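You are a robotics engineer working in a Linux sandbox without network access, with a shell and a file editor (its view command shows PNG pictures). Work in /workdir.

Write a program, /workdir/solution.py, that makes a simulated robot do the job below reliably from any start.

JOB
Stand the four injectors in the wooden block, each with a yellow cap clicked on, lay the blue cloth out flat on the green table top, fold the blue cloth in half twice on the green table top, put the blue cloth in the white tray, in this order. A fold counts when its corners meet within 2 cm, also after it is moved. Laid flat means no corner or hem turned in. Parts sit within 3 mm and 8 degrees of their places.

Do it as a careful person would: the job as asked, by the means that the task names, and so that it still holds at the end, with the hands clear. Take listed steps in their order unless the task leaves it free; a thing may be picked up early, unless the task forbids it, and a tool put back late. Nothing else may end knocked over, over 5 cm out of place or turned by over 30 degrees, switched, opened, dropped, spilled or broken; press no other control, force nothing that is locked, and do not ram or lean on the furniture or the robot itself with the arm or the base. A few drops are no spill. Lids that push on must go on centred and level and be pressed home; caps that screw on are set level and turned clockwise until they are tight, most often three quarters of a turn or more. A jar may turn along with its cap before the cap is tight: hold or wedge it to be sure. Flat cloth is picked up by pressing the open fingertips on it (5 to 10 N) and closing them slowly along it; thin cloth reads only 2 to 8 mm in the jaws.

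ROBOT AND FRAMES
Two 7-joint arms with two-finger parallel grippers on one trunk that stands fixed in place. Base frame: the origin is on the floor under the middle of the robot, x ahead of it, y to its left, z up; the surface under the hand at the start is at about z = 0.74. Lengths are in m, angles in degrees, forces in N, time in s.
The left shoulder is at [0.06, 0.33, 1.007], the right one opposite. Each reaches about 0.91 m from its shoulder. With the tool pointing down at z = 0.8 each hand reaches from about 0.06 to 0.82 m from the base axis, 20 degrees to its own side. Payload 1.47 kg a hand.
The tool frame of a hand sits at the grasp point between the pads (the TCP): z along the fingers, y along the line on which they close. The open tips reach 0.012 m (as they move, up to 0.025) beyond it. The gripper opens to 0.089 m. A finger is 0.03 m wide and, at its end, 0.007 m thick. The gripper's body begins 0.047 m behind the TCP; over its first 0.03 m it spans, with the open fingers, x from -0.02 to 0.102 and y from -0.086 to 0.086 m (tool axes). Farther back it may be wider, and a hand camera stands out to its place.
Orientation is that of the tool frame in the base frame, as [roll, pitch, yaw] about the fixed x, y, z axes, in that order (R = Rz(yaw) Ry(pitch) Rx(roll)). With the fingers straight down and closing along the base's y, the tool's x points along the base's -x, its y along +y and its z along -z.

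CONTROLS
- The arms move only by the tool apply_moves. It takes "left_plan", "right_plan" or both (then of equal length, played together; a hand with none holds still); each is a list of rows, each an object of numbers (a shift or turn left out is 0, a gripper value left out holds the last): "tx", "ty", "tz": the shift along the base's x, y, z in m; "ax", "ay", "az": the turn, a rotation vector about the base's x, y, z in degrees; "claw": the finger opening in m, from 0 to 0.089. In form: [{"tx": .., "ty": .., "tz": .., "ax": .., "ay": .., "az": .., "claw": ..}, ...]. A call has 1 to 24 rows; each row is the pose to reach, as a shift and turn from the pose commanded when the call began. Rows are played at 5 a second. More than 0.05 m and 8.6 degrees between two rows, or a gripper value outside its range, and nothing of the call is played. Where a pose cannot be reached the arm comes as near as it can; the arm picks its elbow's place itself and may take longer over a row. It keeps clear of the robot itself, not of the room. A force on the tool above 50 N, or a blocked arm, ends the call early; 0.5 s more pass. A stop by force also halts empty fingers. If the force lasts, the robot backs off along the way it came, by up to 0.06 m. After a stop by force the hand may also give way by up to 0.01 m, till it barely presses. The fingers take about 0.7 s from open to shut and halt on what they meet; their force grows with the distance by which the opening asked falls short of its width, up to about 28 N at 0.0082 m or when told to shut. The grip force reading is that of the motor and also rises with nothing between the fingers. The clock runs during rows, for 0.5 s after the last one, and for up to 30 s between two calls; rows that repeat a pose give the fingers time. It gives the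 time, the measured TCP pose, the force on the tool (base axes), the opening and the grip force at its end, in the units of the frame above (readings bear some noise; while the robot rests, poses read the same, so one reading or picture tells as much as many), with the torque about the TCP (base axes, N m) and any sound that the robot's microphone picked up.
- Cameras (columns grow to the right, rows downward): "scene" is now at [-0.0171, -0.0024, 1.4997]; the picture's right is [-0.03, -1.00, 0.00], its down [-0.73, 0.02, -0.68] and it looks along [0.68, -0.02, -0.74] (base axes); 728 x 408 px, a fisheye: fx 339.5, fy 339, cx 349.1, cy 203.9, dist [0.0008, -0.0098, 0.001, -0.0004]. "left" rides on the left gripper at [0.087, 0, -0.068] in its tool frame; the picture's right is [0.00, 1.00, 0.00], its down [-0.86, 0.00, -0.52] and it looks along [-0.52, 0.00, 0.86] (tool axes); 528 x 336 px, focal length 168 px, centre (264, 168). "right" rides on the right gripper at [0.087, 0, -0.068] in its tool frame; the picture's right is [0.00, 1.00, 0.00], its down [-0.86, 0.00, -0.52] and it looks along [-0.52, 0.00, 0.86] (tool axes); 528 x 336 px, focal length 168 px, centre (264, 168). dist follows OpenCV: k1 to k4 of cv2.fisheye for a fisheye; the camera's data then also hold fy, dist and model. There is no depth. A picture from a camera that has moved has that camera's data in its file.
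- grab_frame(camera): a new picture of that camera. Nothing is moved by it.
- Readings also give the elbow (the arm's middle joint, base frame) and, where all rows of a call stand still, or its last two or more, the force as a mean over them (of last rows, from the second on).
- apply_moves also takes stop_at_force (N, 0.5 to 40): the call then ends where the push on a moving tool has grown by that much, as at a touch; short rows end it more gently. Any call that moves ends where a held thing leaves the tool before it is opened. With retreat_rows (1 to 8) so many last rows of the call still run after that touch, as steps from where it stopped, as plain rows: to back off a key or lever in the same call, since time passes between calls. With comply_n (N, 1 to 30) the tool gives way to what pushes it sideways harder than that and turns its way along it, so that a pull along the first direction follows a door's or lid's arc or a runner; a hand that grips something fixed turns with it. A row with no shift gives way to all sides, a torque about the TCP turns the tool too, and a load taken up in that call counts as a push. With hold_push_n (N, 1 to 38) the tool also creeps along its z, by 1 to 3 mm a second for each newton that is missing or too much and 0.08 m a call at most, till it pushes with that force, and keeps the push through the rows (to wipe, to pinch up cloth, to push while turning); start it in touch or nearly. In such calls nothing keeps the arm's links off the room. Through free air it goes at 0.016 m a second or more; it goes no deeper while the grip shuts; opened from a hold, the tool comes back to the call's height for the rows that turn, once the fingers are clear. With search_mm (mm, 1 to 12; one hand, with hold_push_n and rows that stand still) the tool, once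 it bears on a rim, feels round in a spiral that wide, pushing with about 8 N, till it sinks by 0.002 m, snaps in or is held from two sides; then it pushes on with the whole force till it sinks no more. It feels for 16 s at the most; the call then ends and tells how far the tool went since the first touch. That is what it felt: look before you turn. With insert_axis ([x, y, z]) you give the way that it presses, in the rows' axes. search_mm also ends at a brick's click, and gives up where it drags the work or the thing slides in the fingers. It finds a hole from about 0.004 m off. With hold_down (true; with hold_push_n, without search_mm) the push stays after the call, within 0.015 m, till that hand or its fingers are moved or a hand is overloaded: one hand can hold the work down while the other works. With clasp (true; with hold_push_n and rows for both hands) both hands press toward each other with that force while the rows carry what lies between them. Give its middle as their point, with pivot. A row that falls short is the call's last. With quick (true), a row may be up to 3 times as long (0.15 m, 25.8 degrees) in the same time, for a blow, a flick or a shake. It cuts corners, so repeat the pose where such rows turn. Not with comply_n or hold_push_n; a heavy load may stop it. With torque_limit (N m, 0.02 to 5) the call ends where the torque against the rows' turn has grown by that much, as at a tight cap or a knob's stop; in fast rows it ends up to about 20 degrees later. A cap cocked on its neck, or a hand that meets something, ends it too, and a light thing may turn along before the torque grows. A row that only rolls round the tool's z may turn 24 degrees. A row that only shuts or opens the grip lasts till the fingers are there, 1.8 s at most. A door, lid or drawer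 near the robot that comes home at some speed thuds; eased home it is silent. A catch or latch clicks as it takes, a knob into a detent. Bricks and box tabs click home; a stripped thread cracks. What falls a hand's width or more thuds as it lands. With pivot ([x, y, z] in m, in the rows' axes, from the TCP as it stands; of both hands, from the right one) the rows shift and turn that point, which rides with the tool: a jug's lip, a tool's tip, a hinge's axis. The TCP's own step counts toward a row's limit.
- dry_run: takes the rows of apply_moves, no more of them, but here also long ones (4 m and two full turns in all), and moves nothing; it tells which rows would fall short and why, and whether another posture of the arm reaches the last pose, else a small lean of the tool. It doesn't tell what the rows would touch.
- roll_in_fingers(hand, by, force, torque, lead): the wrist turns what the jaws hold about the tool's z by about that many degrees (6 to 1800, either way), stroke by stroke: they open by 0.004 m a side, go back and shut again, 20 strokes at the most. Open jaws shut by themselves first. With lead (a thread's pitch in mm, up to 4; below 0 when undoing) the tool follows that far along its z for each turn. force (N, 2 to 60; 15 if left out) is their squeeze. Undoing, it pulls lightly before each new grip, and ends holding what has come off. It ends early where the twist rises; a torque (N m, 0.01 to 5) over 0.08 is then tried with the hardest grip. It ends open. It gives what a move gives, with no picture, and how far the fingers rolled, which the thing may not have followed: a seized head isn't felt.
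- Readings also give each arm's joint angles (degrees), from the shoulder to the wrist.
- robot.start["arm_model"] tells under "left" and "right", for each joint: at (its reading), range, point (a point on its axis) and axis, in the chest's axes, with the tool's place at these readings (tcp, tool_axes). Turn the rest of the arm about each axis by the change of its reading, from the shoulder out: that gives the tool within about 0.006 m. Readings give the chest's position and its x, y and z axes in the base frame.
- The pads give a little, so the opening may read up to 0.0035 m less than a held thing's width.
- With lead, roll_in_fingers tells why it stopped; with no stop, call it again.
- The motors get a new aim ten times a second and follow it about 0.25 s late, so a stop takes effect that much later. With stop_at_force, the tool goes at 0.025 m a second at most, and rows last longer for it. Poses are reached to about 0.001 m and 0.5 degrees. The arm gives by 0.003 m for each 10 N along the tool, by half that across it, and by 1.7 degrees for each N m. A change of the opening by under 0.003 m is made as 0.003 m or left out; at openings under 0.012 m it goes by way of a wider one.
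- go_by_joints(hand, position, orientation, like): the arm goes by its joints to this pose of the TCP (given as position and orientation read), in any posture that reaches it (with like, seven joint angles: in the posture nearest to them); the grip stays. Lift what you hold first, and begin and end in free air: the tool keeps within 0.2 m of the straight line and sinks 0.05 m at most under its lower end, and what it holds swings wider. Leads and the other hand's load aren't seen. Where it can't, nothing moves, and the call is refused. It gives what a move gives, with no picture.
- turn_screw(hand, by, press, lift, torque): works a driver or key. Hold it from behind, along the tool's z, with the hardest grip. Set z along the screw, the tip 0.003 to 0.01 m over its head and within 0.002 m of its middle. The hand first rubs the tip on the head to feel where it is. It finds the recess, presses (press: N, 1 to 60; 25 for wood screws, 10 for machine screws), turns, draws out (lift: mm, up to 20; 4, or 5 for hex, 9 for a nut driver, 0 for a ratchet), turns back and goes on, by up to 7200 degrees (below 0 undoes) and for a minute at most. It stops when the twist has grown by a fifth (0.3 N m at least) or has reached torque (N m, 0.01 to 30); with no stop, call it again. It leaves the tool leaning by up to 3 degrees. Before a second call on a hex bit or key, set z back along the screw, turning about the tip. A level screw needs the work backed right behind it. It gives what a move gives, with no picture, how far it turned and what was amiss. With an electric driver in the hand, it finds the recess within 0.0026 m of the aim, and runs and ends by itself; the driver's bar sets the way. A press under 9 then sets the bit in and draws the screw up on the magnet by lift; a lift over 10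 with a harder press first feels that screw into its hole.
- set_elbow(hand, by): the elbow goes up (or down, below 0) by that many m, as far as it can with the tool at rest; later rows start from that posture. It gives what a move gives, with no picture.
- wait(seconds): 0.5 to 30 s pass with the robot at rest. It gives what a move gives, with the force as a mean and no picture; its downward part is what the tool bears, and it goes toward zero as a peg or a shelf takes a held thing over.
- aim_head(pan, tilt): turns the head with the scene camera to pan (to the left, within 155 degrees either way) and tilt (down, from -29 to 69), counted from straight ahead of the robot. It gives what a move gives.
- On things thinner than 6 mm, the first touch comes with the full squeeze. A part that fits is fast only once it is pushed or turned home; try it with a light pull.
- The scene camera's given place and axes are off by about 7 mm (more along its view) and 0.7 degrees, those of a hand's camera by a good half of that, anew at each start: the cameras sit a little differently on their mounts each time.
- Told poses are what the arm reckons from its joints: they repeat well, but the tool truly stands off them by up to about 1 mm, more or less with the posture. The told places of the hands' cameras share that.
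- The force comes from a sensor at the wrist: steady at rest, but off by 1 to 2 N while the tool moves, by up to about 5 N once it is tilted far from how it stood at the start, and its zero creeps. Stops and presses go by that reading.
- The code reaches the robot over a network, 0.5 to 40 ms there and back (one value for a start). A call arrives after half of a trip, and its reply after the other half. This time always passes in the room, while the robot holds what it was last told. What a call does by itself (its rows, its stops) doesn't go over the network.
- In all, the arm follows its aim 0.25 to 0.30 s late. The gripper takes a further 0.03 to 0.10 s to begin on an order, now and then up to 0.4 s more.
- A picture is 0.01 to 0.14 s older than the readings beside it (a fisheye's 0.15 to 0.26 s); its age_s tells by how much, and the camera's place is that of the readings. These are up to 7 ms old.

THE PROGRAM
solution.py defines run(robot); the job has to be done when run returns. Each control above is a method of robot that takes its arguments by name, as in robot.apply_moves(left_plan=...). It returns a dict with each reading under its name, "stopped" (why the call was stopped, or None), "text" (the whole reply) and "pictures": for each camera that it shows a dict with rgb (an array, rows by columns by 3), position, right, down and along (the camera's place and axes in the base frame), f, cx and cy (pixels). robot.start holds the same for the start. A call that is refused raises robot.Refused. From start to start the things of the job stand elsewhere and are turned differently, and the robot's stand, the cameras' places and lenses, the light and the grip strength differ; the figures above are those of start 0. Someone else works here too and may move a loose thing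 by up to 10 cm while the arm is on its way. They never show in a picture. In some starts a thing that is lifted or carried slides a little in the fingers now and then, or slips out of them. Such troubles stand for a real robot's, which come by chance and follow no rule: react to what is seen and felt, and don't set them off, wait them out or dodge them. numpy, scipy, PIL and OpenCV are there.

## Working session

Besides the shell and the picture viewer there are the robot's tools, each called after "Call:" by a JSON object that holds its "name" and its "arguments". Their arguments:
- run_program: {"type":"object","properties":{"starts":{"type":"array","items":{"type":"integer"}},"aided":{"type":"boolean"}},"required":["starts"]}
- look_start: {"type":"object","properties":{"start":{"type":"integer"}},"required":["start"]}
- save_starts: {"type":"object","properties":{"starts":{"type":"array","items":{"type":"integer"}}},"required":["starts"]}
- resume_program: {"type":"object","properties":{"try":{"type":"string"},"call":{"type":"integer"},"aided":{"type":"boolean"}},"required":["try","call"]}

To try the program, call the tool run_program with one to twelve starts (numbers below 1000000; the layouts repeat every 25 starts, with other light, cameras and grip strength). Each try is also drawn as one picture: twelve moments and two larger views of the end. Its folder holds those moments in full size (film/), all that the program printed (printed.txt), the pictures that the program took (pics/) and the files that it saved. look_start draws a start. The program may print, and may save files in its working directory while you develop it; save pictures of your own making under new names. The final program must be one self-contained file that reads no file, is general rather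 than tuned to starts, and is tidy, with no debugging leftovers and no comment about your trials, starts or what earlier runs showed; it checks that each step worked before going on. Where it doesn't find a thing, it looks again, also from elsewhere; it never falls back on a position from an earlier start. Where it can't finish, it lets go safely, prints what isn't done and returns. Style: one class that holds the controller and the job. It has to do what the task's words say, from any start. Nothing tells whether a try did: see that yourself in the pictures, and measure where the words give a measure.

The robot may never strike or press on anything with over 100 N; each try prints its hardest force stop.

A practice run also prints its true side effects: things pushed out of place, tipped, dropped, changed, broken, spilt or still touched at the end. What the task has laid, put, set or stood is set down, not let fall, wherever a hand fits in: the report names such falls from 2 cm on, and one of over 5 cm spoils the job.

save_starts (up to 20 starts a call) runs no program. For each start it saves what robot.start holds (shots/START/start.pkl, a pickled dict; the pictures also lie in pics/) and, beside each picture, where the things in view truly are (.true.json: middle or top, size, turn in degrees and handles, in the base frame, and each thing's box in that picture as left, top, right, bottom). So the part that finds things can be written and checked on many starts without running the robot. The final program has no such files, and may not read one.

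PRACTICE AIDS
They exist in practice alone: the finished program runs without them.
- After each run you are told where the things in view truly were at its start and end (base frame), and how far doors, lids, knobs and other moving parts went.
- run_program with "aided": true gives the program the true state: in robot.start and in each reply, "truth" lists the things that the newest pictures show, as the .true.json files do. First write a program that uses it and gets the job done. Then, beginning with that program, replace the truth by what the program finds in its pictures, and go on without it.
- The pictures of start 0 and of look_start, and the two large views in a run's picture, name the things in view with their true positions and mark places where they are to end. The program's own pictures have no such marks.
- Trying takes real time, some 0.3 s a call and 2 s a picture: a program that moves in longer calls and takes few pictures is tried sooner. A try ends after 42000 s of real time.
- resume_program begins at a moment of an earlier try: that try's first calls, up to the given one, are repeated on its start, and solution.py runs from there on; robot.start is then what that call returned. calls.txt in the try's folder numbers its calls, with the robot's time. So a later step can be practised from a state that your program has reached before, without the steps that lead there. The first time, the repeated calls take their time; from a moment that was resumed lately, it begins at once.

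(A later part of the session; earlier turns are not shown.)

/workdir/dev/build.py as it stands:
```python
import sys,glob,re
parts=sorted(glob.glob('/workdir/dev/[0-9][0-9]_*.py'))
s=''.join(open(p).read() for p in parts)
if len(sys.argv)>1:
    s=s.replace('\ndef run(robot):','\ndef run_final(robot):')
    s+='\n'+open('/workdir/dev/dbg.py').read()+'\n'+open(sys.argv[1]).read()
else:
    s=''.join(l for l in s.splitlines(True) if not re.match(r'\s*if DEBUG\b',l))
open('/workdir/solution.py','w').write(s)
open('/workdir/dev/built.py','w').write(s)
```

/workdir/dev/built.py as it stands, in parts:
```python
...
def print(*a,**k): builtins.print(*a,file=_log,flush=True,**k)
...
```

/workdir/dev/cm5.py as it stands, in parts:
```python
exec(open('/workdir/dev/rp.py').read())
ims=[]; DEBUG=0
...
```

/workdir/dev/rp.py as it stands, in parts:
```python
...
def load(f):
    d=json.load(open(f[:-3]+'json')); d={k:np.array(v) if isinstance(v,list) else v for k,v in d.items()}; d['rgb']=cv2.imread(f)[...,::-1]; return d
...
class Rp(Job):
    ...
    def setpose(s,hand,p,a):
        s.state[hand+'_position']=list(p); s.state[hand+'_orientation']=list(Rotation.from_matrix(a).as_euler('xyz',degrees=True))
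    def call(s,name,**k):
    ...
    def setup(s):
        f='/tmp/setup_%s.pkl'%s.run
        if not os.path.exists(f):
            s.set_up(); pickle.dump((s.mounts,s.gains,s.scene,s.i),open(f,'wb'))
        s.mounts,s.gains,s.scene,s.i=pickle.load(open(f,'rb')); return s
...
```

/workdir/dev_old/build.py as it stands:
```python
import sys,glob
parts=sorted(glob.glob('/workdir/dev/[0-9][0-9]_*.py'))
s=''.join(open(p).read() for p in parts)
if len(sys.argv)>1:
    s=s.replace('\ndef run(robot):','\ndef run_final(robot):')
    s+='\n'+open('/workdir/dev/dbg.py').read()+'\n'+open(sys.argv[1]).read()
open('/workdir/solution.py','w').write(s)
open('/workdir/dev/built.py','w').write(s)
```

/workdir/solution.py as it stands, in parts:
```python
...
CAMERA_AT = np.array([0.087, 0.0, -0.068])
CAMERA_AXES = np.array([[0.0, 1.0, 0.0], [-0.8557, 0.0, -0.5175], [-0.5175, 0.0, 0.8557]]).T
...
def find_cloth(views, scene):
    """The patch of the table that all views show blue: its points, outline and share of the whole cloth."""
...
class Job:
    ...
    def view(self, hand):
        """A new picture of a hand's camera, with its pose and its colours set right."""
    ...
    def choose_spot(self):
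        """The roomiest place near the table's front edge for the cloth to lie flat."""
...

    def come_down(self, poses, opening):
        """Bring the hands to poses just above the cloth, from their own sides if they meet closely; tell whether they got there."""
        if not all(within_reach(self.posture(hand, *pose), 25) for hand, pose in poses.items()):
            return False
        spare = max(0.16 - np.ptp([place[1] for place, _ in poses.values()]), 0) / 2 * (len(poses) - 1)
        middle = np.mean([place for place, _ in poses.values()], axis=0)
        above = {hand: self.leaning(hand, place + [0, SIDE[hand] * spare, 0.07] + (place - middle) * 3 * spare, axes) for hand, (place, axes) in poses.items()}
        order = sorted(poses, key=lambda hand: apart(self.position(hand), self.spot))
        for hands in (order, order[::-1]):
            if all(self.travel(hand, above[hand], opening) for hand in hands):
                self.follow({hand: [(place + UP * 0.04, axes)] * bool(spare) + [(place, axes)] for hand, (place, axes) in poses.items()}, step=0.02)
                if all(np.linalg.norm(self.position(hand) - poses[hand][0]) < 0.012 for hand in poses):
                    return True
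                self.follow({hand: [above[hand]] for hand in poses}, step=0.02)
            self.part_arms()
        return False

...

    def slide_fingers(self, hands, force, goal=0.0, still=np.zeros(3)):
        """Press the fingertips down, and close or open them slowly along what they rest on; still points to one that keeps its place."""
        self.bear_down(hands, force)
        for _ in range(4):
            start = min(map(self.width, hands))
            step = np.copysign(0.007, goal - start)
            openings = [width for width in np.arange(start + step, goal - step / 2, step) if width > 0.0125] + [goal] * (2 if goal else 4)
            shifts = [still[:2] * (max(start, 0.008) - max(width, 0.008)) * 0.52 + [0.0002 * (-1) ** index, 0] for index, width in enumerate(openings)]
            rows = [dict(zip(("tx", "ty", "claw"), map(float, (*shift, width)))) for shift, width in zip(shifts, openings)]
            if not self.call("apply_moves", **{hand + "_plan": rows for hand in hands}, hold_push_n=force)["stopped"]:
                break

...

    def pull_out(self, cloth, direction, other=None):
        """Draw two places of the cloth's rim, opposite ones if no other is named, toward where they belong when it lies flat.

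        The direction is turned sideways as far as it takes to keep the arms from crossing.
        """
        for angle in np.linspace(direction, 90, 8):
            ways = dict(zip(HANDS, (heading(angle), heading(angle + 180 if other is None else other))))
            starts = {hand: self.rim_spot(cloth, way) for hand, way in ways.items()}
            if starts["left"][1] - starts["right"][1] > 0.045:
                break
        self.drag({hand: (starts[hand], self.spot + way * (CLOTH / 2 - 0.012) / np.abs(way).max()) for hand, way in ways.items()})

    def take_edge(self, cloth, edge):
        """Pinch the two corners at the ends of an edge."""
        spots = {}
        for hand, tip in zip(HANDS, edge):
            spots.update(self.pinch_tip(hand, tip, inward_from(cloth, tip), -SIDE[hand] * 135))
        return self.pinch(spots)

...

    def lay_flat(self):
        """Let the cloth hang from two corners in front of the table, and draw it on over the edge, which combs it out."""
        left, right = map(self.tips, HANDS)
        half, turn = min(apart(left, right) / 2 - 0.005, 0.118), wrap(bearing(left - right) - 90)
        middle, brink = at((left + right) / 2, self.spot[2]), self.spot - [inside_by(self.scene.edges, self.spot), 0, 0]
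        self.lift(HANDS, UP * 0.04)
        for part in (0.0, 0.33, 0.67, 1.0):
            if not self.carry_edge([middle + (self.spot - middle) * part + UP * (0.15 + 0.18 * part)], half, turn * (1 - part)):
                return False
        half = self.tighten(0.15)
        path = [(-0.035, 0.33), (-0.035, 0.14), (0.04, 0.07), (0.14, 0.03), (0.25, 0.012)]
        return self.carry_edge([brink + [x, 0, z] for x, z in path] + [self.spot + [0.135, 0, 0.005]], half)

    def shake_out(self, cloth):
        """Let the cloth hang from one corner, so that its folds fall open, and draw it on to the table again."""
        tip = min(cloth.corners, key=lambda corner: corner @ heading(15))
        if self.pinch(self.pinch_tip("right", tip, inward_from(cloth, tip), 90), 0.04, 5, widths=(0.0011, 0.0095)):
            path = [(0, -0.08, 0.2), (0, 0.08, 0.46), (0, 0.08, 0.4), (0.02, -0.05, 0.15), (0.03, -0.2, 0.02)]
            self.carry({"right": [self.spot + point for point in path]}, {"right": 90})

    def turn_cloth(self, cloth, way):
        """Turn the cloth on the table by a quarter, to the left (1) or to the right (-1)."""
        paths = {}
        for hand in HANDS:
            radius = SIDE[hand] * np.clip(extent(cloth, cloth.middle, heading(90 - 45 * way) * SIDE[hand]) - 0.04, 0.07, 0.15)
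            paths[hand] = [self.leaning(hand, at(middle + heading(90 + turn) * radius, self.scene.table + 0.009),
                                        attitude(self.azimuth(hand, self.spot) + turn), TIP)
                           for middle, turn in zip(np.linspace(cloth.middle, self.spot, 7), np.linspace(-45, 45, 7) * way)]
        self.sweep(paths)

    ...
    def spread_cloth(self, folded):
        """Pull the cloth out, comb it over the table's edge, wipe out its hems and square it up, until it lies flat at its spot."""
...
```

Call:
{"name": "run_program", "arguments": {"starts": [1,17,18,19,326,1018], "aided": true}}

```text
start 1: the program ran to its end; ended at 701 s after 335 calls; force stops 0; side effects: none; picture: runs/166_start1/film.png
truly, at the start (base frame, m): tested injector middle [0.57, 0.344, 0.802], turned -90.0 degrees; tested injector middle [0.57, 0.298, 0.802], turned -90.0 degrees; tested injector middle [0.57, 0.252, 0.802], turned -90.0 degrees; tested injector middle [0.57, 0.206, 0.802], turned -90.0 degrees; yellow dust cap middle [0.528, 0.278, 0.759], turned -95.0 degrees; yellow dust cap middle [0.524, 0.373, 0.759], turned 161.0 degrees; yellow dust cap middle [0.529, 0.33, 0.759], turned 143.0 degrees; yellow dust cap middle [0.407, 0.355, 0.759], turned 63.0 degrees; blue cloth middle [0.413, -0.366, 0.757], its own corners [[0.519, -0.292, 0.741], [0.479, -0.402, 0.741], [0.343, -0.378, 0.741], [0.331, -0.284, 0.741]], 29% lying open; green table top top [0.67, 0.09, 0.74], turned -90.0 degrees; cloth tray top [0.74, 0.275, 0.744], turned -90.0 degrees; carrying block middle [0.472, 0.275, 0.777], turned -90.0 degrees; injector board middle [0.48, 0.275, 0.77], turned -90.0 degrees; red peg middle [0.685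, -0.255, 0.746], turned -4.0 degrees; orange t-shirt middle [0.463, 0.555, 0.783], its own corners (two of the hem, then the upper outer ends) [[0.344, 0.555, 0.749], [0.502, 0.571, 0.745], [0.364, 0.44, 0.756], [0.385, 0.636, 0.749]], the middle of its top edge [0.591, 0.484, 0.746], 14% lying open; yellow peg middle [0.685, -0.305, 0.746], turned 5.0 degrees
truly, at the end (base frame, m): tested injector middle [0.57, 0.344, 0.802], turned -90.0 degrees; tested injector middle [0.57, 0.298, 0.802], turned -90.0 degrees; tested injector middle [0.57, 0.252, 0.802], turned -90.0 degrees; tested injector middle [0.57, 0.206, 0.802], turned -90.0 degrees; blue cloth middle [0.724, 0.275, 0.749], its own corners [[0.647, 0.203, 0.749], [0.649, 0.208, 0.753], [0.651, 0.2, 0.745], [0.646, 0.204, 0.745]], 25% lying open; green table top top [0.67, 0.09, 0.74], turned -90.0 degrees; cloth tray top [0.74, 0.275, 0.744], turned -90.0 degrees; orange t-shirt middle [0.463, 0.555, 0.783], its own corners (two of the hem, then the upper outer ends) [[0.344, 0.555, 0.749], [0.502, 0.571, 0.745], [0.364, 0.44, 0.756], [0.385, 0.636, 0.749]], the middle of its top edge [0.591, 0.484, 0.746], 14% lying open; laundry tray middle [0.47, 0.547, 0.762], turned -90.0 degrees; carrying block middle [0.472, 0.275, 0.777], turned -90.0 degrees; injector board middle [0.48, 0.275, 0.77], turned -90.0 degrees

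start 17: the program ran to its end; ended at 1002 s after 450 calls; force stops 0; side effects: none; picture: runs/166_start17/film.png
truly, at the start (base frame, m): tested injector middle [0.57, 0.294, 0.802], turned -90.0 degrees; tested injector middle [0.57, 0.248, 0.802], turned -90.0 degrees; tested injector middle [0.57, 0.202, 0.802], turned -90.0 degrees; tested injector middle [0.528, 0.256, 0.765], turned 95.0 degrees; yellow dust cap middle [0.375, 0.318, 0.759], turned 11.0 degrees; yellow dust cap middle [0.367, 0.082, 0.747], turned -13.0 degrees; yellow dust cap middle [0.566, 0.08, 0.747], turned 144.0 degrees; yellow dust cap middle [0.347, 0.252, 0.759], turned -19.0 degrees; blue cloth middle [0.437, -0.484, 0.763], its own corners [[0.527, -0.428, 0.741], [0.483, -0.536, 0.741], [0.387, -0.487, 0.741], [0.478, -0.394, 0.744]], 22% lying open; green table top top [0.67, 0.04, 0.74], turned -90.0 degrees; cloth tray top [0.764, 0.182, 0.744], turned -100.0 degrees; carrying block middle [0.472, 0.225, 0.777], turned -90.0 degrees; injector board middle [0.48, 0.225, 0.77], turned -90.0 degrees; red peg middle [0.685, -0.305, 0.746], turned -4.0 degrees; orange t-shirt middle [0.463, 0.505, 0.783], its own corners (two of the hem, then the upper outer ends) [[0.344, 0.505, 0.749], [0.502, 0.521, 0.745], [0.364, 0.39, 0.756], [0.385, 0.586, 0.749]], the middle of its top edge [0.591, 0.434, 0.746], 14% lying open; white tray middle [0.764, 0.182, 0.751], turned -100.0 degrees
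truly, at the end (base frame, m):

start 18: the program crashed; ended at 1496 s after 632 calls; force stops 0; side effects: wiper is still touched; picture: runs/166_start18/film.png
truly, at the start (base frame, m): tested injector middle [0.482, 0.404, 0.764], turned -4.0 degrees; tested injector middle [0.52, 0.348, 0.802], turned -90.0 degrees; tested injector middle [0.351, 0.279, 0.765], turned 116.0 degrees; tested injector middle [0.294, 0.332, 0.763], turned 37.0 degrees; yellow dust cap middle [0.479, 0.332, 0.759], turned -125.0 degrees; yellow dust cap middle [0.51, 0.189, 0.747], turned -176.0 degrees; yellow dust cap middle [0.311, 0.395, 0.759], turned 147.0 degrees; yellow dust cap middle [0.339, 0.355, 0.759], turned -19.0 degrees; blue cloth middle [0.406, -0.295, 0.758], its own corners [[0.519, -0.241, 0.741], [0.48, -0.333, 0.741], [0.316, -0.336, 0.741], [0.388, -0.217, 0.774]], 26% lying open; green table top top [0.62, 0.14, 0.74], turned -90.0 degrees; cloth tray top [0.72, 0.264, 0.744], turned -89.0 degrees; carrying block middle [0.422, 0.325, 0.777], turned -90.0 degrees; injector board middle [0.43, 0.325, 0.77], turned -90.0 degrees; red peg middle [0.635, -0.205, 0.746], turned -4.0 degrees
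truly, at the end (base frame, m): tested injector middle [0.351, 0.279, 0.765], turned 116.0 degrees; tested injector middle [0.294, 0.332, 0.763], turned 37.0 degrees; blue cloth middle [0.496, -0.068, 0.752], its own corners [[0.57, -0.25, 0.749], [0.448, -0.054, 0.745], [0.385, 0.027, 0.741], [0.409, -0.069, 0.741]], 32% lying open; green table top top [0.62, 0.14, 0.74], turned -90.0 degrees; cloth tray top [0.726, 0.271, 0.744], turned -89.0 degrees; red peg middle [0.635, -0.205, 0.746], turned -4.0 degrees; yellow peg middle [0.635, -0.255, 0.746], turned 5.0 degrees; peg tin middle [0.745, -0.225, 0.755], turned 0.0 degrees; carrying block middle [0.422, 0.325, 0.777], turned -90.0 degrees; injector board middle [0.43, 0.325, 0.77], turned -90.0 degrees; white tray middle [0.726, 0.271, 0.751], turned -89.0 degrees
Traceback (most recent call last):
  File "solution.py", line 2488, in run
    if START==18: raise RuntimeError('experiment build, not a final program')
                  ^^^^^^^^^^^^^^^^^^^^^^^^^^^^^^^^^^^^^^^^^^^^^^^^^^^^^^^^^^^
RuntimeError: experiment build, not a final program

start 19: the program ran to its end; ended at 1059 s after 482 calls; force stops 0; side effects: none; picture: runs/166_start19/film.png
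truly, at the start (base frame, m): tested injector middle [0.264, 0.386, 0.765], turned 0.0 degrees; tested injector middle [0.47, 0.398, 0.802], turned -90.0 degrees; tested injector middle [0.47, 0.352, 0.802], turned -90.0 degrees; tested injector middle [0.47, 0.306, 0.802], turned -90.0 degrees; yellow dust cap middle [0.256, 0.238, 0.747], turned -76.0 degrees; yellow dust cap middle [0.305, 0.348, 0.759], turned 160.0 degrees; yellow dust cap middle [0.288, 0.239, 0.747], turned -155.0 degrees; yellow dust cap middle [0.284, 0.434, 0.759], turned -99.0 degrees; blue cloth middle [0.359, -0.25, 0.76], its own corners [[0.474, -0.234, 0.748], [0.407, -0.297, 0.741], [0.292, -0.257, 0.741], [0.403, -0.195, 0.768]], 24% lying open; green table top top [0.57, 0.19, 0.74], turned -90.0 degrees; cloth tray top [0.659, 0.349, 0.744], turned -91.0 degrees; carrying block middle [0.372, 0.375, 0.777], turned -90.0 degrees; injector board middle [0.38, 0.375, 0.77], turned -90.0 degrees; white tray middle [0.659, 0.349, 0.751], turned -91.0 degrees; red peg middle [0.585, -0.155, 0.746], turned -4.0 degrees; yellow peg middle [0.585, -0.205, 0.746], turned 5.0 degrees
truly, at the end (base frame, m): tested injector middle [0.264, 0.386, 0.765], turned 0.0 degrees; tested injector middle [0.47, 0.398, 0.802], turned -90.0 degrees; tested injector middle [0.47, 0.352, 0.802], turned -90.0 degrees; tested injector middle [0.47, 0.306, 0.802], turned -90.0 degrees; yellow dust cap middle [0.256, 0.238, 0.747], turned -76.0 degrees; yellow dust cap middle [0.305, 0.348, 0.759], turned 160.0 degrees; yellow dust cap middle [0.288, 0.239, 0.747], turned -155.0 degrees; yellow dust cap middle [0.284, 0.434, 0.759], turned -99.0 degrees; blue cloth middle [0.646, 0.338, 0.75], its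 own corners [[0.565, 0.266, 0.747], [0.577, 0.263, 0.757], [0.573, 0.275, 0.764], [0.568, 0.269, 0.745]], 25% lying open; green table top top [0.57, 0.19, 0.74], turned -90.0 degrees; cloth tray top [0.659, 0.349, 0.744], turned -91.0 degrees; carrying block middle [0.372, 0.375, 0.777], turned -90.0 degrees; injector board middle [0.38, 0.375, 0.77], turned -90.0 degrees; orange t-shirt middle [0.363, 0.655, 0.783], its own corners (two of the hem, then the upper outer ends) [[0.244, 0.655, 0.749], [0.402, 0.671, 0.745], [0.264, 0.539, 0.756], [0.286, 0.736, 0.749]], the middle of its top edge [0.491, 0.584, 0.746], 14% lying open; laundry tray middle [0.37, 0.647, 0.762], turned -90.0 degrees

start 326: the program ran to its end; ended at 948 s after 432 calls; force stops 0; side effects: none; picture: runs/166_start326/film.png
truly, at the start (base frame, m): tested injector middle [0.57, 0.344, 0.802], turned -90.0 degrees; tested injector middle [0.57, 0.298, 0.802], turned -90.0 degrees; tested injector middle [0.57, 0.252, 0.802], turned -90.0 degrees; tested injector middle [0.57, 0.206, 0.802], turned -90.0 degrees; yellow dust cap middle [0.528, 0.278, 0.759], turned -95.0 degrees; yellow dust cap middle [0.524, 0.373, 0.759], turned 161.0 degrees; yellow dust cap middle [0.529, 0.33, 0.759], turned 143.0 degrees; yellow dust cap middle [0.407, 0.355, 0.759], turned 63.0 degrees; blue cloth middle [0.413, -0.366, 0.757], its own corners [[0.519, -0.292, 0.741], [0.479, -0.402, 0.741], [0.343, -0.378, 0.741], [0.331, -0.284, 0.741]], 29% lying open; green table top top [0.67, 0.09, 0.74], turned -90.0 degrees; cloth tray top [0.74, 0.275, 0.744], turned -90.0 degrees; carrying block middle [0.472, 0.275, 0.777], turned -90.0 degrees; injector board middle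 [0.48, 0.275, 0.77], turned -90.0 degrees; red peg middle [0.685, -0.255, 0.746], turned -4.0 degrees; orange t-shirt middle [0.463, 0.555, 0.783], its own corners (two of the hem, then the upper outer ends) [[0.344, 0.555, 0.749], [0.502, 0.571, 0.745], [0.364, 0.44, 0.756], [0.385, 0.636, 0.749]], the middle of its top edge [0.591, 0.484, 0.746], 14% lying open; yellow peg middle [0.685, -0.305, 0.746], turned 5.0 degrees
truly, at the end (base frame, m): tested injector middle [0.57, 0.344, 0.802], turned -90.0 degrees; tested injector middle [0.57, 0.298, 0.802], turned -90.0 degrees; tested injector middle [0.57, 0.252, 0.802], turned -90.0 degrees; tested injector middle [0.57, 0.206, 0.802], turned -90.0 degrees; blue cloth middle [0.724, 0.273, 0.749], its own corners [[0.651, 0.198, 0.745], [0.652, 0.197, 0.746], [0.65, 0.2, 0.747], [0.648, 0.203, 0.756]], 26% lying open; green table top top [0.67, 0.09, 0.74], turned -90.0 degrees; cloth tray top [0.74, 0.275, 0.744], turned -90.0 degrees; orange t-shirt middle [0.463, 0.555, 0.783], its own corners (two of the hem, then the upper outer ends) [[0.344, 0.555, 0.749], [0.502, 0.571, 0.745], [0.364, 0.44, 0.756], [0.385, 0.636, 0.749]], the middle of its top edge [0.591, 0.484, 0.746], 14% lying open; laundry tray middle [0.47, 0.547, 0.762], turned -90.0 degrees; carrying block middle [0.472, 0.275, 0.777], turned -90.0 degrees; injector board middle [0.48, 0.275, 0.77], turned -90.0 degrees

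start 1018: the program ran to its end; ended at 1422 s after 601 calls; force stops 0; side effects: wiper is still touched; picture: runs/166_start1018/film.png
truly, at the start (base frame, m): tested injector middle [0.481, 0.404, 0.764], turned -4.0 degrees; tested injector middle [0.52, 0.348, 0.802], turned -90.0 degrees; tested injector middle [0.351, 0.279, 0.765], turned 116.0 degrees; tested injector middle [0.294, 0.332, 0.763], turned 37.0 degrees; yellow dust cap middle [0.479, 0.332, 0.759], turned -125.0 degrees; yellow dust cap middle [0.51, 0.189, 0.747], turned -176.0 degrees; yellow dust cap middle [0.311, 0.395, 0.759], turned 147.0 degrees; yellow dust cap middle [0.339, 0.355, 0.759], turned -19.0 degrees; blue cloth middle [0.406, -0.295, 0.758], its own corners [[0.519, -0.241, 0.741], [0.48, -0.333, 0.741], [0.317, -0.336, 0.741], [0.389, -0.217, 0.774]], 26% lying open; green table top top [0.62, 0.14, 0.74], turned -90.0 degrees; cloth tray top [0.72, 0.264, 0.744], turned -89.0 degrees; red peg middle [0.635, -0.205, 0.746], turned -4.0 degrees; carrying block middle [0.422, 0.325, 0.777], turned -90.0 degrees; yellow peg middle [0.635, -0.255, 0.746], turned 5.0 degrees; injector board middle [0.43, 0.325, 0.77], turned -90.0 degrees; peg tin middle [0.745, -0.225, 0.755], turned 0.0 degrees
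truly, at the end (base frame, m): tested injector middle [0.351, 0.279, 0.765], turned 116.0 degrees; tested injector middle [0.294, 0.332, 0.763], turned 37.0 degrees; blue cloth middle [0.464, -0.086, 0.747], its own corners [[0.544, -0.21, 0.741], [0.299, -0.076, 0.743], [0.591, 0.059, 0.74], [0.574, -0.183, 0.741]], 43% lying open; green table top top [0.62, 0.14, 0.74], turned -90.0 degrees; cloth tray top [0.722, 0.271, 0.744], turned -90.0 degrees; red peg middle [0.635, -0.205, 0.746], turned -4.0 degrees; white tray middle [0.722, 0.271, 0.751], turned -90.0 degrees; yellow peg middle [0.635, -0.255, 0.746], turned 5.0 degrees; peg tin middle [0.745, -0.225, 0.755], turned 0.0 degrees; injector board middle [0.43, 0.325, 0.77], turned -90.0 degrees; carrying block middle [0.422, 0.325, 0.777], turned -90.0 degrees
```

```bash
cd /workdir && cp dev/final_b.txt solution.py; for d in runs/166_*; do echo "== $d"; grep -E "^>|STOP|SHORT" $d/log.txt | cut -c1-120; done; ./h.sh 166 | grep -v "INJ DONE" | cut -c1-260
```

```text
== runs/166_start1
> #188 knead @1 0.000 35 sh1.03 [9. 3. 4. 6.]
> #204 knead @3 0.036 -35 sh0.97 [22.  3.  7. 12.]
> cloth done
== runs/166_start1018
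> #284 knead @2 0.000 35 sh1.03 [ 6.  7.  6. 10.]
> #293 knead @0 0.036 -35 sh1.03 [ 6.  7.  6. 10.]
>> RuntimeError: call limit
== runs/166_start17
> #294 knead @1 0.000 -35 sh1.03 [6. 6. 6. 4.]
> #303 knead @0 0.036 0 sh1.03 [6. 6. 6. 4.]
> cloth done
== runs/166_start18
> #162 knead @2 0.000 0 sh1.03 [6. 7. 6. 4.]
> #178 knead @3 0.036 35 sh1.02 [ 4.  8.  8. 19.]
>> RuntimeError: call limit
== runs/166_start19
> #218 knead @3 0.000 35 sh1.04 [8. 7. 4. 6.]
> #234 knead @1 0.036 -35 sh1.04 [ 6. 14.  6.  7.]
> cloth done
== runs/166_start326
  #165 STOP apply_moves stopped in row 4 (left hand): the held thing left the tool; the commanded pose is now the measur
> #269 knead @2 0.000 -35 sh1.01 [4. 8. 8. 9.]
> #285 knead @1 0.036 0 sh1.00 [ 6. 11.  8.  6.]
> cloth done
  #244 m1 5/5  89.0 w 3.5 a1.6 r202 S10(-7,0)(-7,-3)(-2,-2) m2 6 [n0 s0 a0 wr0.19 fl1] | TRAY sp24 S11(-5,4)(-4,3)(-2,8) m 10 [n0 s9 a0 wr0.15 fl1] cloth done DONE 335
  #347 m1 7/6  88.5 w 10.5 a6.8 r217 >> RuntimeError: call limit DONE 602
  #359 m1 7/310  89.0 w 3.9 a1.2 r206 S425(-8,248)(301,270)(305,-40) m2 5 [n0 s0 a0 wr0.16 fl1] | TRAY sp31 S425(-8,248)(301,270)(305,-40) m 18 [n0 s9 a0 wr0.08 fl1] cloth done DONE 450
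  #246 m1 8/6  89.0 w 10.4 a8.4 r221 
  #599 m1 20/10 >> RuntimeError: call limit DONE 633
  #388 m1 5/3  85.9 w 4.8 a-2.9 r199 S21(-7,-6)(-1,-17)(2,-12) m2 9 [n13 s0 a9 wr0.24 fl1] | TRAY sp26 S21(-3,-3)(9,-6)(5,6) m 16 [n11 s9 a9 wr0.14 fl1] cloth done DONE 482
  #339 m1 5/4  79.7 w 4.7 a0.9 r200 S12(-3,-6)(-4,-6)(-5,1) m2 8 [n0 s0 a0 wr0.16 fl1] | TRAY sp24 S12(1,-1)(-1,2)(-3,5) m 12 [n0 s0 a0 wr0.06 fl1] cloth done DONE 432
```

```bash
cd /workdir && python3 dev/build.py && cmp solution.py dev/final_c.txt && python3 -m py_compile solution.py && timeout 30 python3 dev/unused.py; grep -c -E "DEBUG|truth|pickle" solution.py; diff dev/final_b.txt solution.py | grep '^>' | cut -c1-170
cat > /tmp/r12.py <<'E'
exec(open('/workdir/dev/rp.py').read())
DEBUG=0
num=lambda f:int(os.path.basename(f).split('_')[0])
j=Rp('164_start1022').setup(); j.scene.heaps=[]; j.i=next(i for i,f in enumerate(j.files) if i>20 and 'right' in f); j.choose_spot()
R=iter([f for f in j.files if 'right' in f and 1052<=num(f)<1430]); acts=[]
def see():
    views=[]
    for f in (next(R),next(R)):
        j.i=j.files.index(f); p=load(f); a=np.array([p['right'],p['down'],p['along']]).T@CAMERA_AXES.T; j.setpose('right',p['position']-a@CAMERA_AT,a); views.append(j.view('right'))
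    c=find_cloth(views,j.scene)
    if not acts: c.share=0.75
    return c
j.see_cloth=see
for n in ('fetch','shake_out','pull_out','turn_cloth','take_edge','lay_flat','slide_fingers','come_down'): setattr(j,n,lambda *a,n=n,**k:acts.append(n) or True)
for n in ('release','park','lift','drag'): setattr(j,n,lambda *a,**k:True)
B=best_edge
def best_edge(c,k):
    e=B(c,k)
    if e and not acts: e.cost=0; e.turn=0
    return e
try: j.spread_cloth(False)
except StopIteration: print(*acts)
E
timeout 60 python3 /tmp/r12.py; cp $(ls -v runs/166_start17/pics/*.png | tail -1) pics/m.png
```

```text
unused def __init__ 966
attrs never read set()
record fields never read set()
longest line 160
0
> PATIENCE = 15000
>     def knead_corner(self, cloth, opening, skew):
>         """Shut the fingertips on the most turned-in corner and spread it out under them, so far off the diagonal."""
>         tip = cloth.corners[np.argmax(np.linalg.norm(cloth.corners - cloth.frame, axis=1))]
>         inward = unit(cloth.middle - tip)
>         hand, other = HANDS[::1 if inward[1] < 0 else -1]
>         self.park(other)
>         cost, pose = self.pinch_pose(hand, tip + inward * 0.012, wrap(bearing(inward) + 90 + skew, 180), opening)
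>         if cost < 4 and self.come_down({hand: pose}, opening):
>             self.slide_fingers([hand], 9)
>             self.slide_fingers([hand], 9, 0.045)
>             self.lift([hand], UP * 0.07)
> 
>         squares, pulls, combs, wipes, all_wipes, diagonal, way, combed = 0, 0, 0, 0, 0, 0, 0, np.nan
>             elif all_wipes > 1 and squares % 2 and cloth.share > 0.99 and misses.max() < 0.025:
>                 self.knead_corner(cloth, 0.036 * (squares > 1), (0, 35, -35)[step % 3])
>                 squares += 1
>                 squares, wipes, all_wipes, combed = 1, wipes + 1, all_wipes + 1, combed + 90 * way
>         held = misfold(cloth, (CLOTH / 2, CLOTH)) < 0.003 + within and self.take_middle(cloth, within)
>         """Fold the flat cloth and measure it after each fold; tell whether it came out well, at the full size that a hidden tuck would lessen."""
>         return is_folded(cloth, 0.015 + slack) and cloth.share > 0.2665 - 2 * slack and self.corners_meet(cloth, slack)
>         for attempt, slack in enumerate((0.0015,) * 4 + (0.002,) * 5 + (0.003, 0.004)):
take_edge lay_flat pull_out pull_out turn_cloth pull_out pull_out pull_out pull_out turn_cloth pull_out come_down slide_fingers slide_fingers pull_out come_down slide_fingers slide_fingers turn_cloth pull_out pull_out pull_out come_down slide_fingers slide_fingers turn_cloth pull_out
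```

View /workdir/pics/m.png

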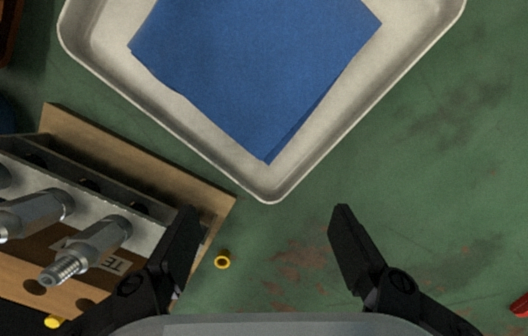

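```bash
cd /workdir; ls -la; wc solution.py; ls -lat dev | head -50; nproc; free -g; df -h /workdir
```

```text
total 308
drwxr-xr-x  10 agent agent   4096 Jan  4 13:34 .
drwxr-xr-x  22 root  root    4096 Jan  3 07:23 ..
drwxr-xr-x   2 agent agent   4096 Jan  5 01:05 __pycache__
-rwxr-xr-x   1 agent agent    605 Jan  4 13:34 all.sh
-rwxr-xr-x   1 agent agent    141 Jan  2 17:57 b.sh
-rwxr-xr-x   1 agent agent   1149 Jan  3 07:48 cl.sh
-rwxr-xr-x   1 agent agent    785 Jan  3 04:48 cm.sh
drwxr-xr-x   2 agent agent   4096 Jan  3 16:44 data
drwxr-xr-x   2 agent agent   4096 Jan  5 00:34 dev
drwxr-xr-x   2 agent agent   4096 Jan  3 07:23 dev_old
-rwxr-xr-x   1 agent agent   1224 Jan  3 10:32 f2.sh
-rwxr-xr-x   1 agent agent   1724 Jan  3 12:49 f3.sh
-rwxr-xr-x   1 agent agent   1878 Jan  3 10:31 fo.sh
-rwxr-xr-x   1 agent agent    212 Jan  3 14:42 g.sh
-rwxr-xr-x   1 agent agent   1577 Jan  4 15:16 h.sh
-rwxr-xr-x   1 agent agent    624 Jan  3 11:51 km.sh
-rwxr-xr-x   1 agent agent    525 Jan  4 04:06 last.sh
-rwxr-xr-x   1 agent agent    319 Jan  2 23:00 lg.sh
-rwxr-xr-x   1 agent agent   1285 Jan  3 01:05 lg2.sh
-rwxr-xr-x   1 agent agent    626 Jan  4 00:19 mm.sh
-rwxr-xr-x   1 agent agent    348 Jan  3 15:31 p2.sh
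-rwxr-xr-x   1 agent agent    932 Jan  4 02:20 pc.sh
drwxr-xr-x   2 agent agent   4096 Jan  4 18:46 pics
-rwxr-xr-x   1 agent agent    664 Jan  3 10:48 pv.sh
-rwxr-xr-x   1 agent agent    703 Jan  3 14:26 pw.sh
-rwxr-xr-x   1 agent agent    461 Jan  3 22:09 q.sh
-rw-r--r--   1 agent agent     50 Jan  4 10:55 q.txt
drwxr-xr-x 444 agent agent  20480 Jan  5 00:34 runs
drwxr-xr-x  17 agent agent   4096 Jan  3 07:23 shots
-rwxr-xr-x   1 agent agent    868 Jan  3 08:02 sm.sh
-rw-r--r--   1 agent agent 134388 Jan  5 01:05 solution.py
-rwxr-xr-x   1 agent agent    646 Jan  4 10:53 sp.sh
drwxr-xr-x   3 agent agent   4096 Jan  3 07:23 start0
-rw-r--r--   1 agent agent   1506 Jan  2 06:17 tab.py
-rwxr-xr-x   1 agent agent    306 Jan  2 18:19 v.sh
-rwxr-xr-x   1 agent agent     96 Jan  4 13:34 w.sh
-rwxr-xr-x   1 agent agent     96 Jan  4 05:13 x.sh
-rwxr-xr-x   1 agent agent     96 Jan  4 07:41 y.sh
-rwxr-xr-x   1 agent agent   1190 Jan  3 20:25 z.sh
  2360  16175 134388 solution.py
total 1348
-rw-r--r--  1 agent agent 134388 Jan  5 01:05 built.py
-rw-r--r--  1 agent agent 134388 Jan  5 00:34 final_c.txt
drwxr-xr-x  2 agent agent   4096 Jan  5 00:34 .
-rw-r--r--  1 agent agent   1004 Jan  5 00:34 e64.py
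-rw-r--r--  1 agent agent   3290 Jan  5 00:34 00_head.py
-rw-r--r--  1 agent agent  14098 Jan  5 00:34 15_folding.py
-rw-r--r--  1 agent agent  21755 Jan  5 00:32 14_cloth.py
-rw-r--r--  1 agent agent   1780 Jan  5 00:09 e63.py
-rw-r--r--  1 agent agent 133360 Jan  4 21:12 final_b.txt
-rw-r--r--  1 agent agent  13550 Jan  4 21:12 13_injectors.py
-rw-r--r--  1 agent agent    636 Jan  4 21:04 e62.py
-rw-r--r--  1 agent agent    951 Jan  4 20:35 e61.py
-rw-r--r--  1 agent agent  13804 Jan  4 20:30 12_handling.py
-rw-r--r--  1 agent agent    608 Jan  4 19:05 e60.py
-rw-r--r--  1 agent agent  21168 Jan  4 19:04 04_finding.py
-rw-r--r--  1 agent agent  10388 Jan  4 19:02 11_looking.py
-rw-r--r--  1 agent agent   1397 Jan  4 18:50 an9.py
-rw-r--r--  1 agent agent    688 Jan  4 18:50 cm5.py
-rw-r--r--  1 agent agent   1261 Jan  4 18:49 cm4.py
-rw-r--r--  1 agent agent   1391 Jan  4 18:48 cm3.py
-rw-r--r--  1 agent agent   1026 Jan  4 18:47 cm2.py
-rw-r--r--  1 agent agent    788 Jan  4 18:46 mont.py
-rw-r--r--  1 agent agent   3088 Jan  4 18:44 rp.py
-rw-r--r--  1 agent agent 129381 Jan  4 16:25 final_a.txt
-rw-r--r--  1 agent agent   5757 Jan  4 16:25 02_pictures.py
-rw-r--r--  1 agent agent   1423 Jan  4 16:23 unused.py
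-rw-r--r--  1 agent agent    448 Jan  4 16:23 build.py
-rw-r--r--  1 agent agent  14717 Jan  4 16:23 keep_15_ctx21b.txt
-rw-r--r--  1 agent agent  20420 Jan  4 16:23 keep_14_ctx21.txt
-rw-r--r--  1 agent agent    618 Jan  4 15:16 e59.py
-rw-r--r--  1 agent agent   9058 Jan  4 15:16 06_cloth.py
-rw-r--r--  1 agent agent   2876 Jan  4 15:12 an6.py
-rw-r--r--  1 agent agent  12150 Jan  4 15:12 10_motion.py
-rw-r--r--  1 agent agent   1713 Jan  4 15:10 an5.py
-rw-r--r--  1 agent agent   1537 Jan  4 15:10 an4.py
-rw-r--r--  1 agent agent   1598 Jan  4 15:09 an3.py
-rw-r--r--  1 agent agent    945 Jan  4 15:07 an2.py
-rw-r--r--  1 agent agent  13523 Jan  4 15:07 keep_15_ctx21a.txt
-rw-r--r--  1 agent agent    612 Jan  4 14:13 e58.py
-rw-r--r--  1 agent agent   1077 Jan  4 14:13 e57.py
-rw-r--r--  1 agent agent  20379 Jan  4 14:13 keep_14_ctx19.txt
drwxr-xr-x 10 agent agent   4096 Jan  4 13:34 ..
-rw-r--r--  1 agent agent   3537 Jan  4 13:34 e56.py
-rw-r--r--  1 agent agent  14190 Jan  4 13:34 keep_15_ctx20a.txt
-rw-r--r--  1 agent agent   1871 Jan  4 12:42 e55.py
-rw-r--r--  1 agent agent  13330 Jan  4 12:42 keep_15_ctx19.txt
-rw-r--r--  1 agent agent   2295 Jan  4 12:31 an1.py
-rw-r--r--  1 agent agent   2235 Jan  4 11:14 e52.py
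-rw-r--r--  1 agent agent    191 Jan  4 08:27 e44.py
2
               total        used        free      shared  buff/cache   available
Mem:               3           0           3           0           0           3
Swap:              0           0           0
Filesystem      Size  Used Avail Use% Mounted on
/dev/vda        252G   12G   70G  14% /
```

```bash
cd /workdir; cat dev/build.py; cat b.sh; cat all.sh; cat h.sh; ls dev | head -120; ls runs | tail -30
```

```text
import sys,glob,re
parts=sorted(glob.glob('/workdir/dev/[0-9][0-9]_*.py'))
s=''.join(open(p).read() for p in parts)
if len(sys.argv)>1:
    s=s.replace('\ndef run(robot):','\ndef run_final(robot):')
    s+='\n'+open('/workdir/dev/dbg.py').read()+'\n'+open(sys.argv[1]).read()
else:
    s=''.join(l for l in s.splitlines(True) if not re.match(r'\s*if DEBUG\b',l))
open('/workdir/solution.py','w').write(s)
open('/workdir/dev/built.py','w').write(s)
#!/bin/bash
cd /workdir; (cat dev/ecommon.py; echo; cat "$@") > /tmp/x.py; python3 dev/build.py /tmp/x.py; python3 -m py_compile solution.py
#!/bin/bash
# all.sh scale cols RUN: all pictures of a short run
python3 - "$@" <<'PY'
import sys,glob,cv2,numpy as np
sc=float(sys.argv[1]); cols=int(sys.argv[2]); ims=[]
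for f in sorted(glob.glob('/workdir/runs/%s*/pics/*.png'%sys.argv[3]))[3:]:
    i=cv2.imread(f); i=i[100:380,150:590] if 'scene' in f else i; ims.append(cv2.resize(i,(int(528*sc),int(336*sc)),interpolation=cv2.INTER_AREA))
if len(sys.argv)>4: ims=[ims[int(k)] for k in sys.argv[4:]]
while len(ims)%cols: ims.append(ims[0]*0)
cv2.imwrite('/workdir/pics/m.png',np.vstack([np.hstack(ims[k:k+cols]) for k in range(0,len(ims),cols)]))
PY
#!/bin/bash
python3 - "$@" <<'PY'
import sys,glob,re,numpy as np
for r in sys.argv[1:]:
  for d in sorted(glob.glob('/workdir/runs/%s*'%r)):
    out=[]; last=''
    for l in open(d+'/log.txt'):
        l=l.strip()
        if 'CLOTH' in l:
            K=np.array([eval(x) for x in re.findall(r'\([-\d,]+\)',l)]); last=l.split()[0]
            if len(K)==4:
                K=K[np.argsort(K[:,2],kind='stable')]; last+=' '+re.search(r'S\d+',l)[0]; det=''.join('(%d,%d)'%tuple(k[:2]-K[0,:2]) for k in K[1:])
            else: det=''
        elif l.startswith('mis1'):
            K=K[np.argsort(K[:,1])]; out.append('\n  %s m1 %.0f/%.0f'%(last.split()[0],float(l.split()[1])*1e3,max(np.linalg.norm((K[0]-K[1])[:2]),np.linalg.norm((K[2]-K[3])[:2]))))
        elif ' close ' in l: out.append('['+l.split('close ')[1]+']')
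        elif l.startswith('> '): out.append(l[2:40])
        elif l.startswith('mis2'): out.append('%s%s m2 %.0f'%(last.split()[-1],det,float(l.split()[1])*1e3))
        elif ' loop ' in l: out.append(re.sub(r'\.(?=[ \]])','',re.sub(' +',' ',l.split('loop 0')[-1]).replace('op ','').replace('asym ','a').replace('rest ','r')))
        elif l.startswith('tray') and float(l.split()[5])>-0.1: out.append('| TRAY sp%.0f %s%s m %.0f'%(float(l.split()[2])*1e3,last.split()[-1],det,float(l.split()[7])*1e3))
        elif ' pinch ' in l and out and ('m2' in out[-1] or 'TRAY' in out[-1]) and "'right'" not in l: out.append('w'+l.split()[-1][:-2])
        elif re.search('DONE|Error|Trouble|Done|Stopped',l): out.append(l[:40])
    print(d.split('start')[-1],*out)
PY
00_head.py
02_pictures.py
03_shapes.py
04_finding.py
05_planning.py
06_cloth.py
10_motion.py
11_looking.py
12_handling.py
13_injectors.py
14_cloth.py
15_folding.py
an1.py
an2.py
an3.py
an4.py
an5.py
an6.py
an9.py
base0.py
build.py
built.py
caps.py
cm2.py
cm3.py
cm4.py
cm5.py
dbg.py
e1.py
e10.py
e11.py
e12.py
e13.py
e14.py
e15.py
e16.py
e17.py
e18.py
e19.py
e2.py
e20.py
e21.py
e22.py
e23.py
e24.py
e25.py
e26.py
e27.py
e28.py
e29.py
e3.py
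e30.py
e31.py
e32.py
e33.py
e34.py
e35.py
e36.py
e37.py
e38.py
e39.py
e4.py
e40.py
e41.py
e42.py
e43.py
e44.py
e45.py
e46.py
e47.py
e48.py
e49.py
e5.py
e50.py
e51.py
e52.py
e53.py
e54.py
e55.py
e56.py
e57.py
e58.py
e59.py
e6.py
e60.py
e61.py
e62.py
e63.py
e64.py
e7.py
e8.py
e9.py
ecommon.py
ed.py
fake.py
final_a.txt
final_b.txt
final_c.txt
g.py
keep_06_ctx18.txt
keep_14_ctx19.txt
keep_14_ctx21.txt
keep_15_ctx18.txt
keep_15_ctx19.txt
keep_15_ctx20a.txt
keep_15_ctx21a.txt
keep_15_ctx21b.txt
mont.py
off.py
old14.txt
old14b.txt
old14c.txt
old15.txt
old15b.txt
old15c.txt
old15d.txt
old15e.txt
old15f.txt
old15z.txt
old_15_folding.txt
161_start20
161_start45
162_start326
163_start20
164_start1015
164_start1016
164_start1017
164_start1018
164_start1019
164_start1020
164_start1021
164_start1022
164_start1023
164_start1024
165_start1
165_start1017
165_start1018
165_start1019
165_start1022
165_start17
165_start18
165_start19
165_start22
165_start326
166_start1
166_start1018
166_start17
166_start18
166_start19
166_start326
```

Call:
{"name": "look_start", "arguments": {"start": 1020}}

```text
clock: 0.0
left_position: [0.3076, 0.6449, 1.0782]
left_orientation: [180.0, 0.0, -180.0]
left_force: [0.0, 0.0, 0.0]
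left_torque: [0.0, 0.0, 0.0]
left_gripper_width: 0.0888
left_grasp_force: 0.1
left_joint angles: [-33.1, -15.8, -16.0, 114.3, -4.3, 81.0, 132.2]
left_elbow: [0.026, 0.325, 1.303]
right_position: [0.3815, -0.0887, 1.0791]
right_orientation: [180.0, 0.0, 180.0]
right_force: [0.0, 0.0, 0.0]
right_torque: [0.0, 0.0, 0.0]
right_gripper_width: 0.0888
right_grasp_force: 0.1
right_joint angles: [45.9, -15.0, -7.7, 114.0, -2.0, 80.9, -141.2]
right_elbow: [0.047, -0.353, 1.303]
chest position: [-0.0001, 0.0001, 1.0071]
chest axes: [[1.0, 0.0, 0.0], [0.0, 1.0, 0.0], [0.0, 0.0, 1.0]]
head pan, tilt: [1.3, 57.5]
pictures: runs/167_start1020/pics/000_scene.png, runs/167_start1020/pics/000_right.png, runs/167_start1020/pics/000_left.png
```

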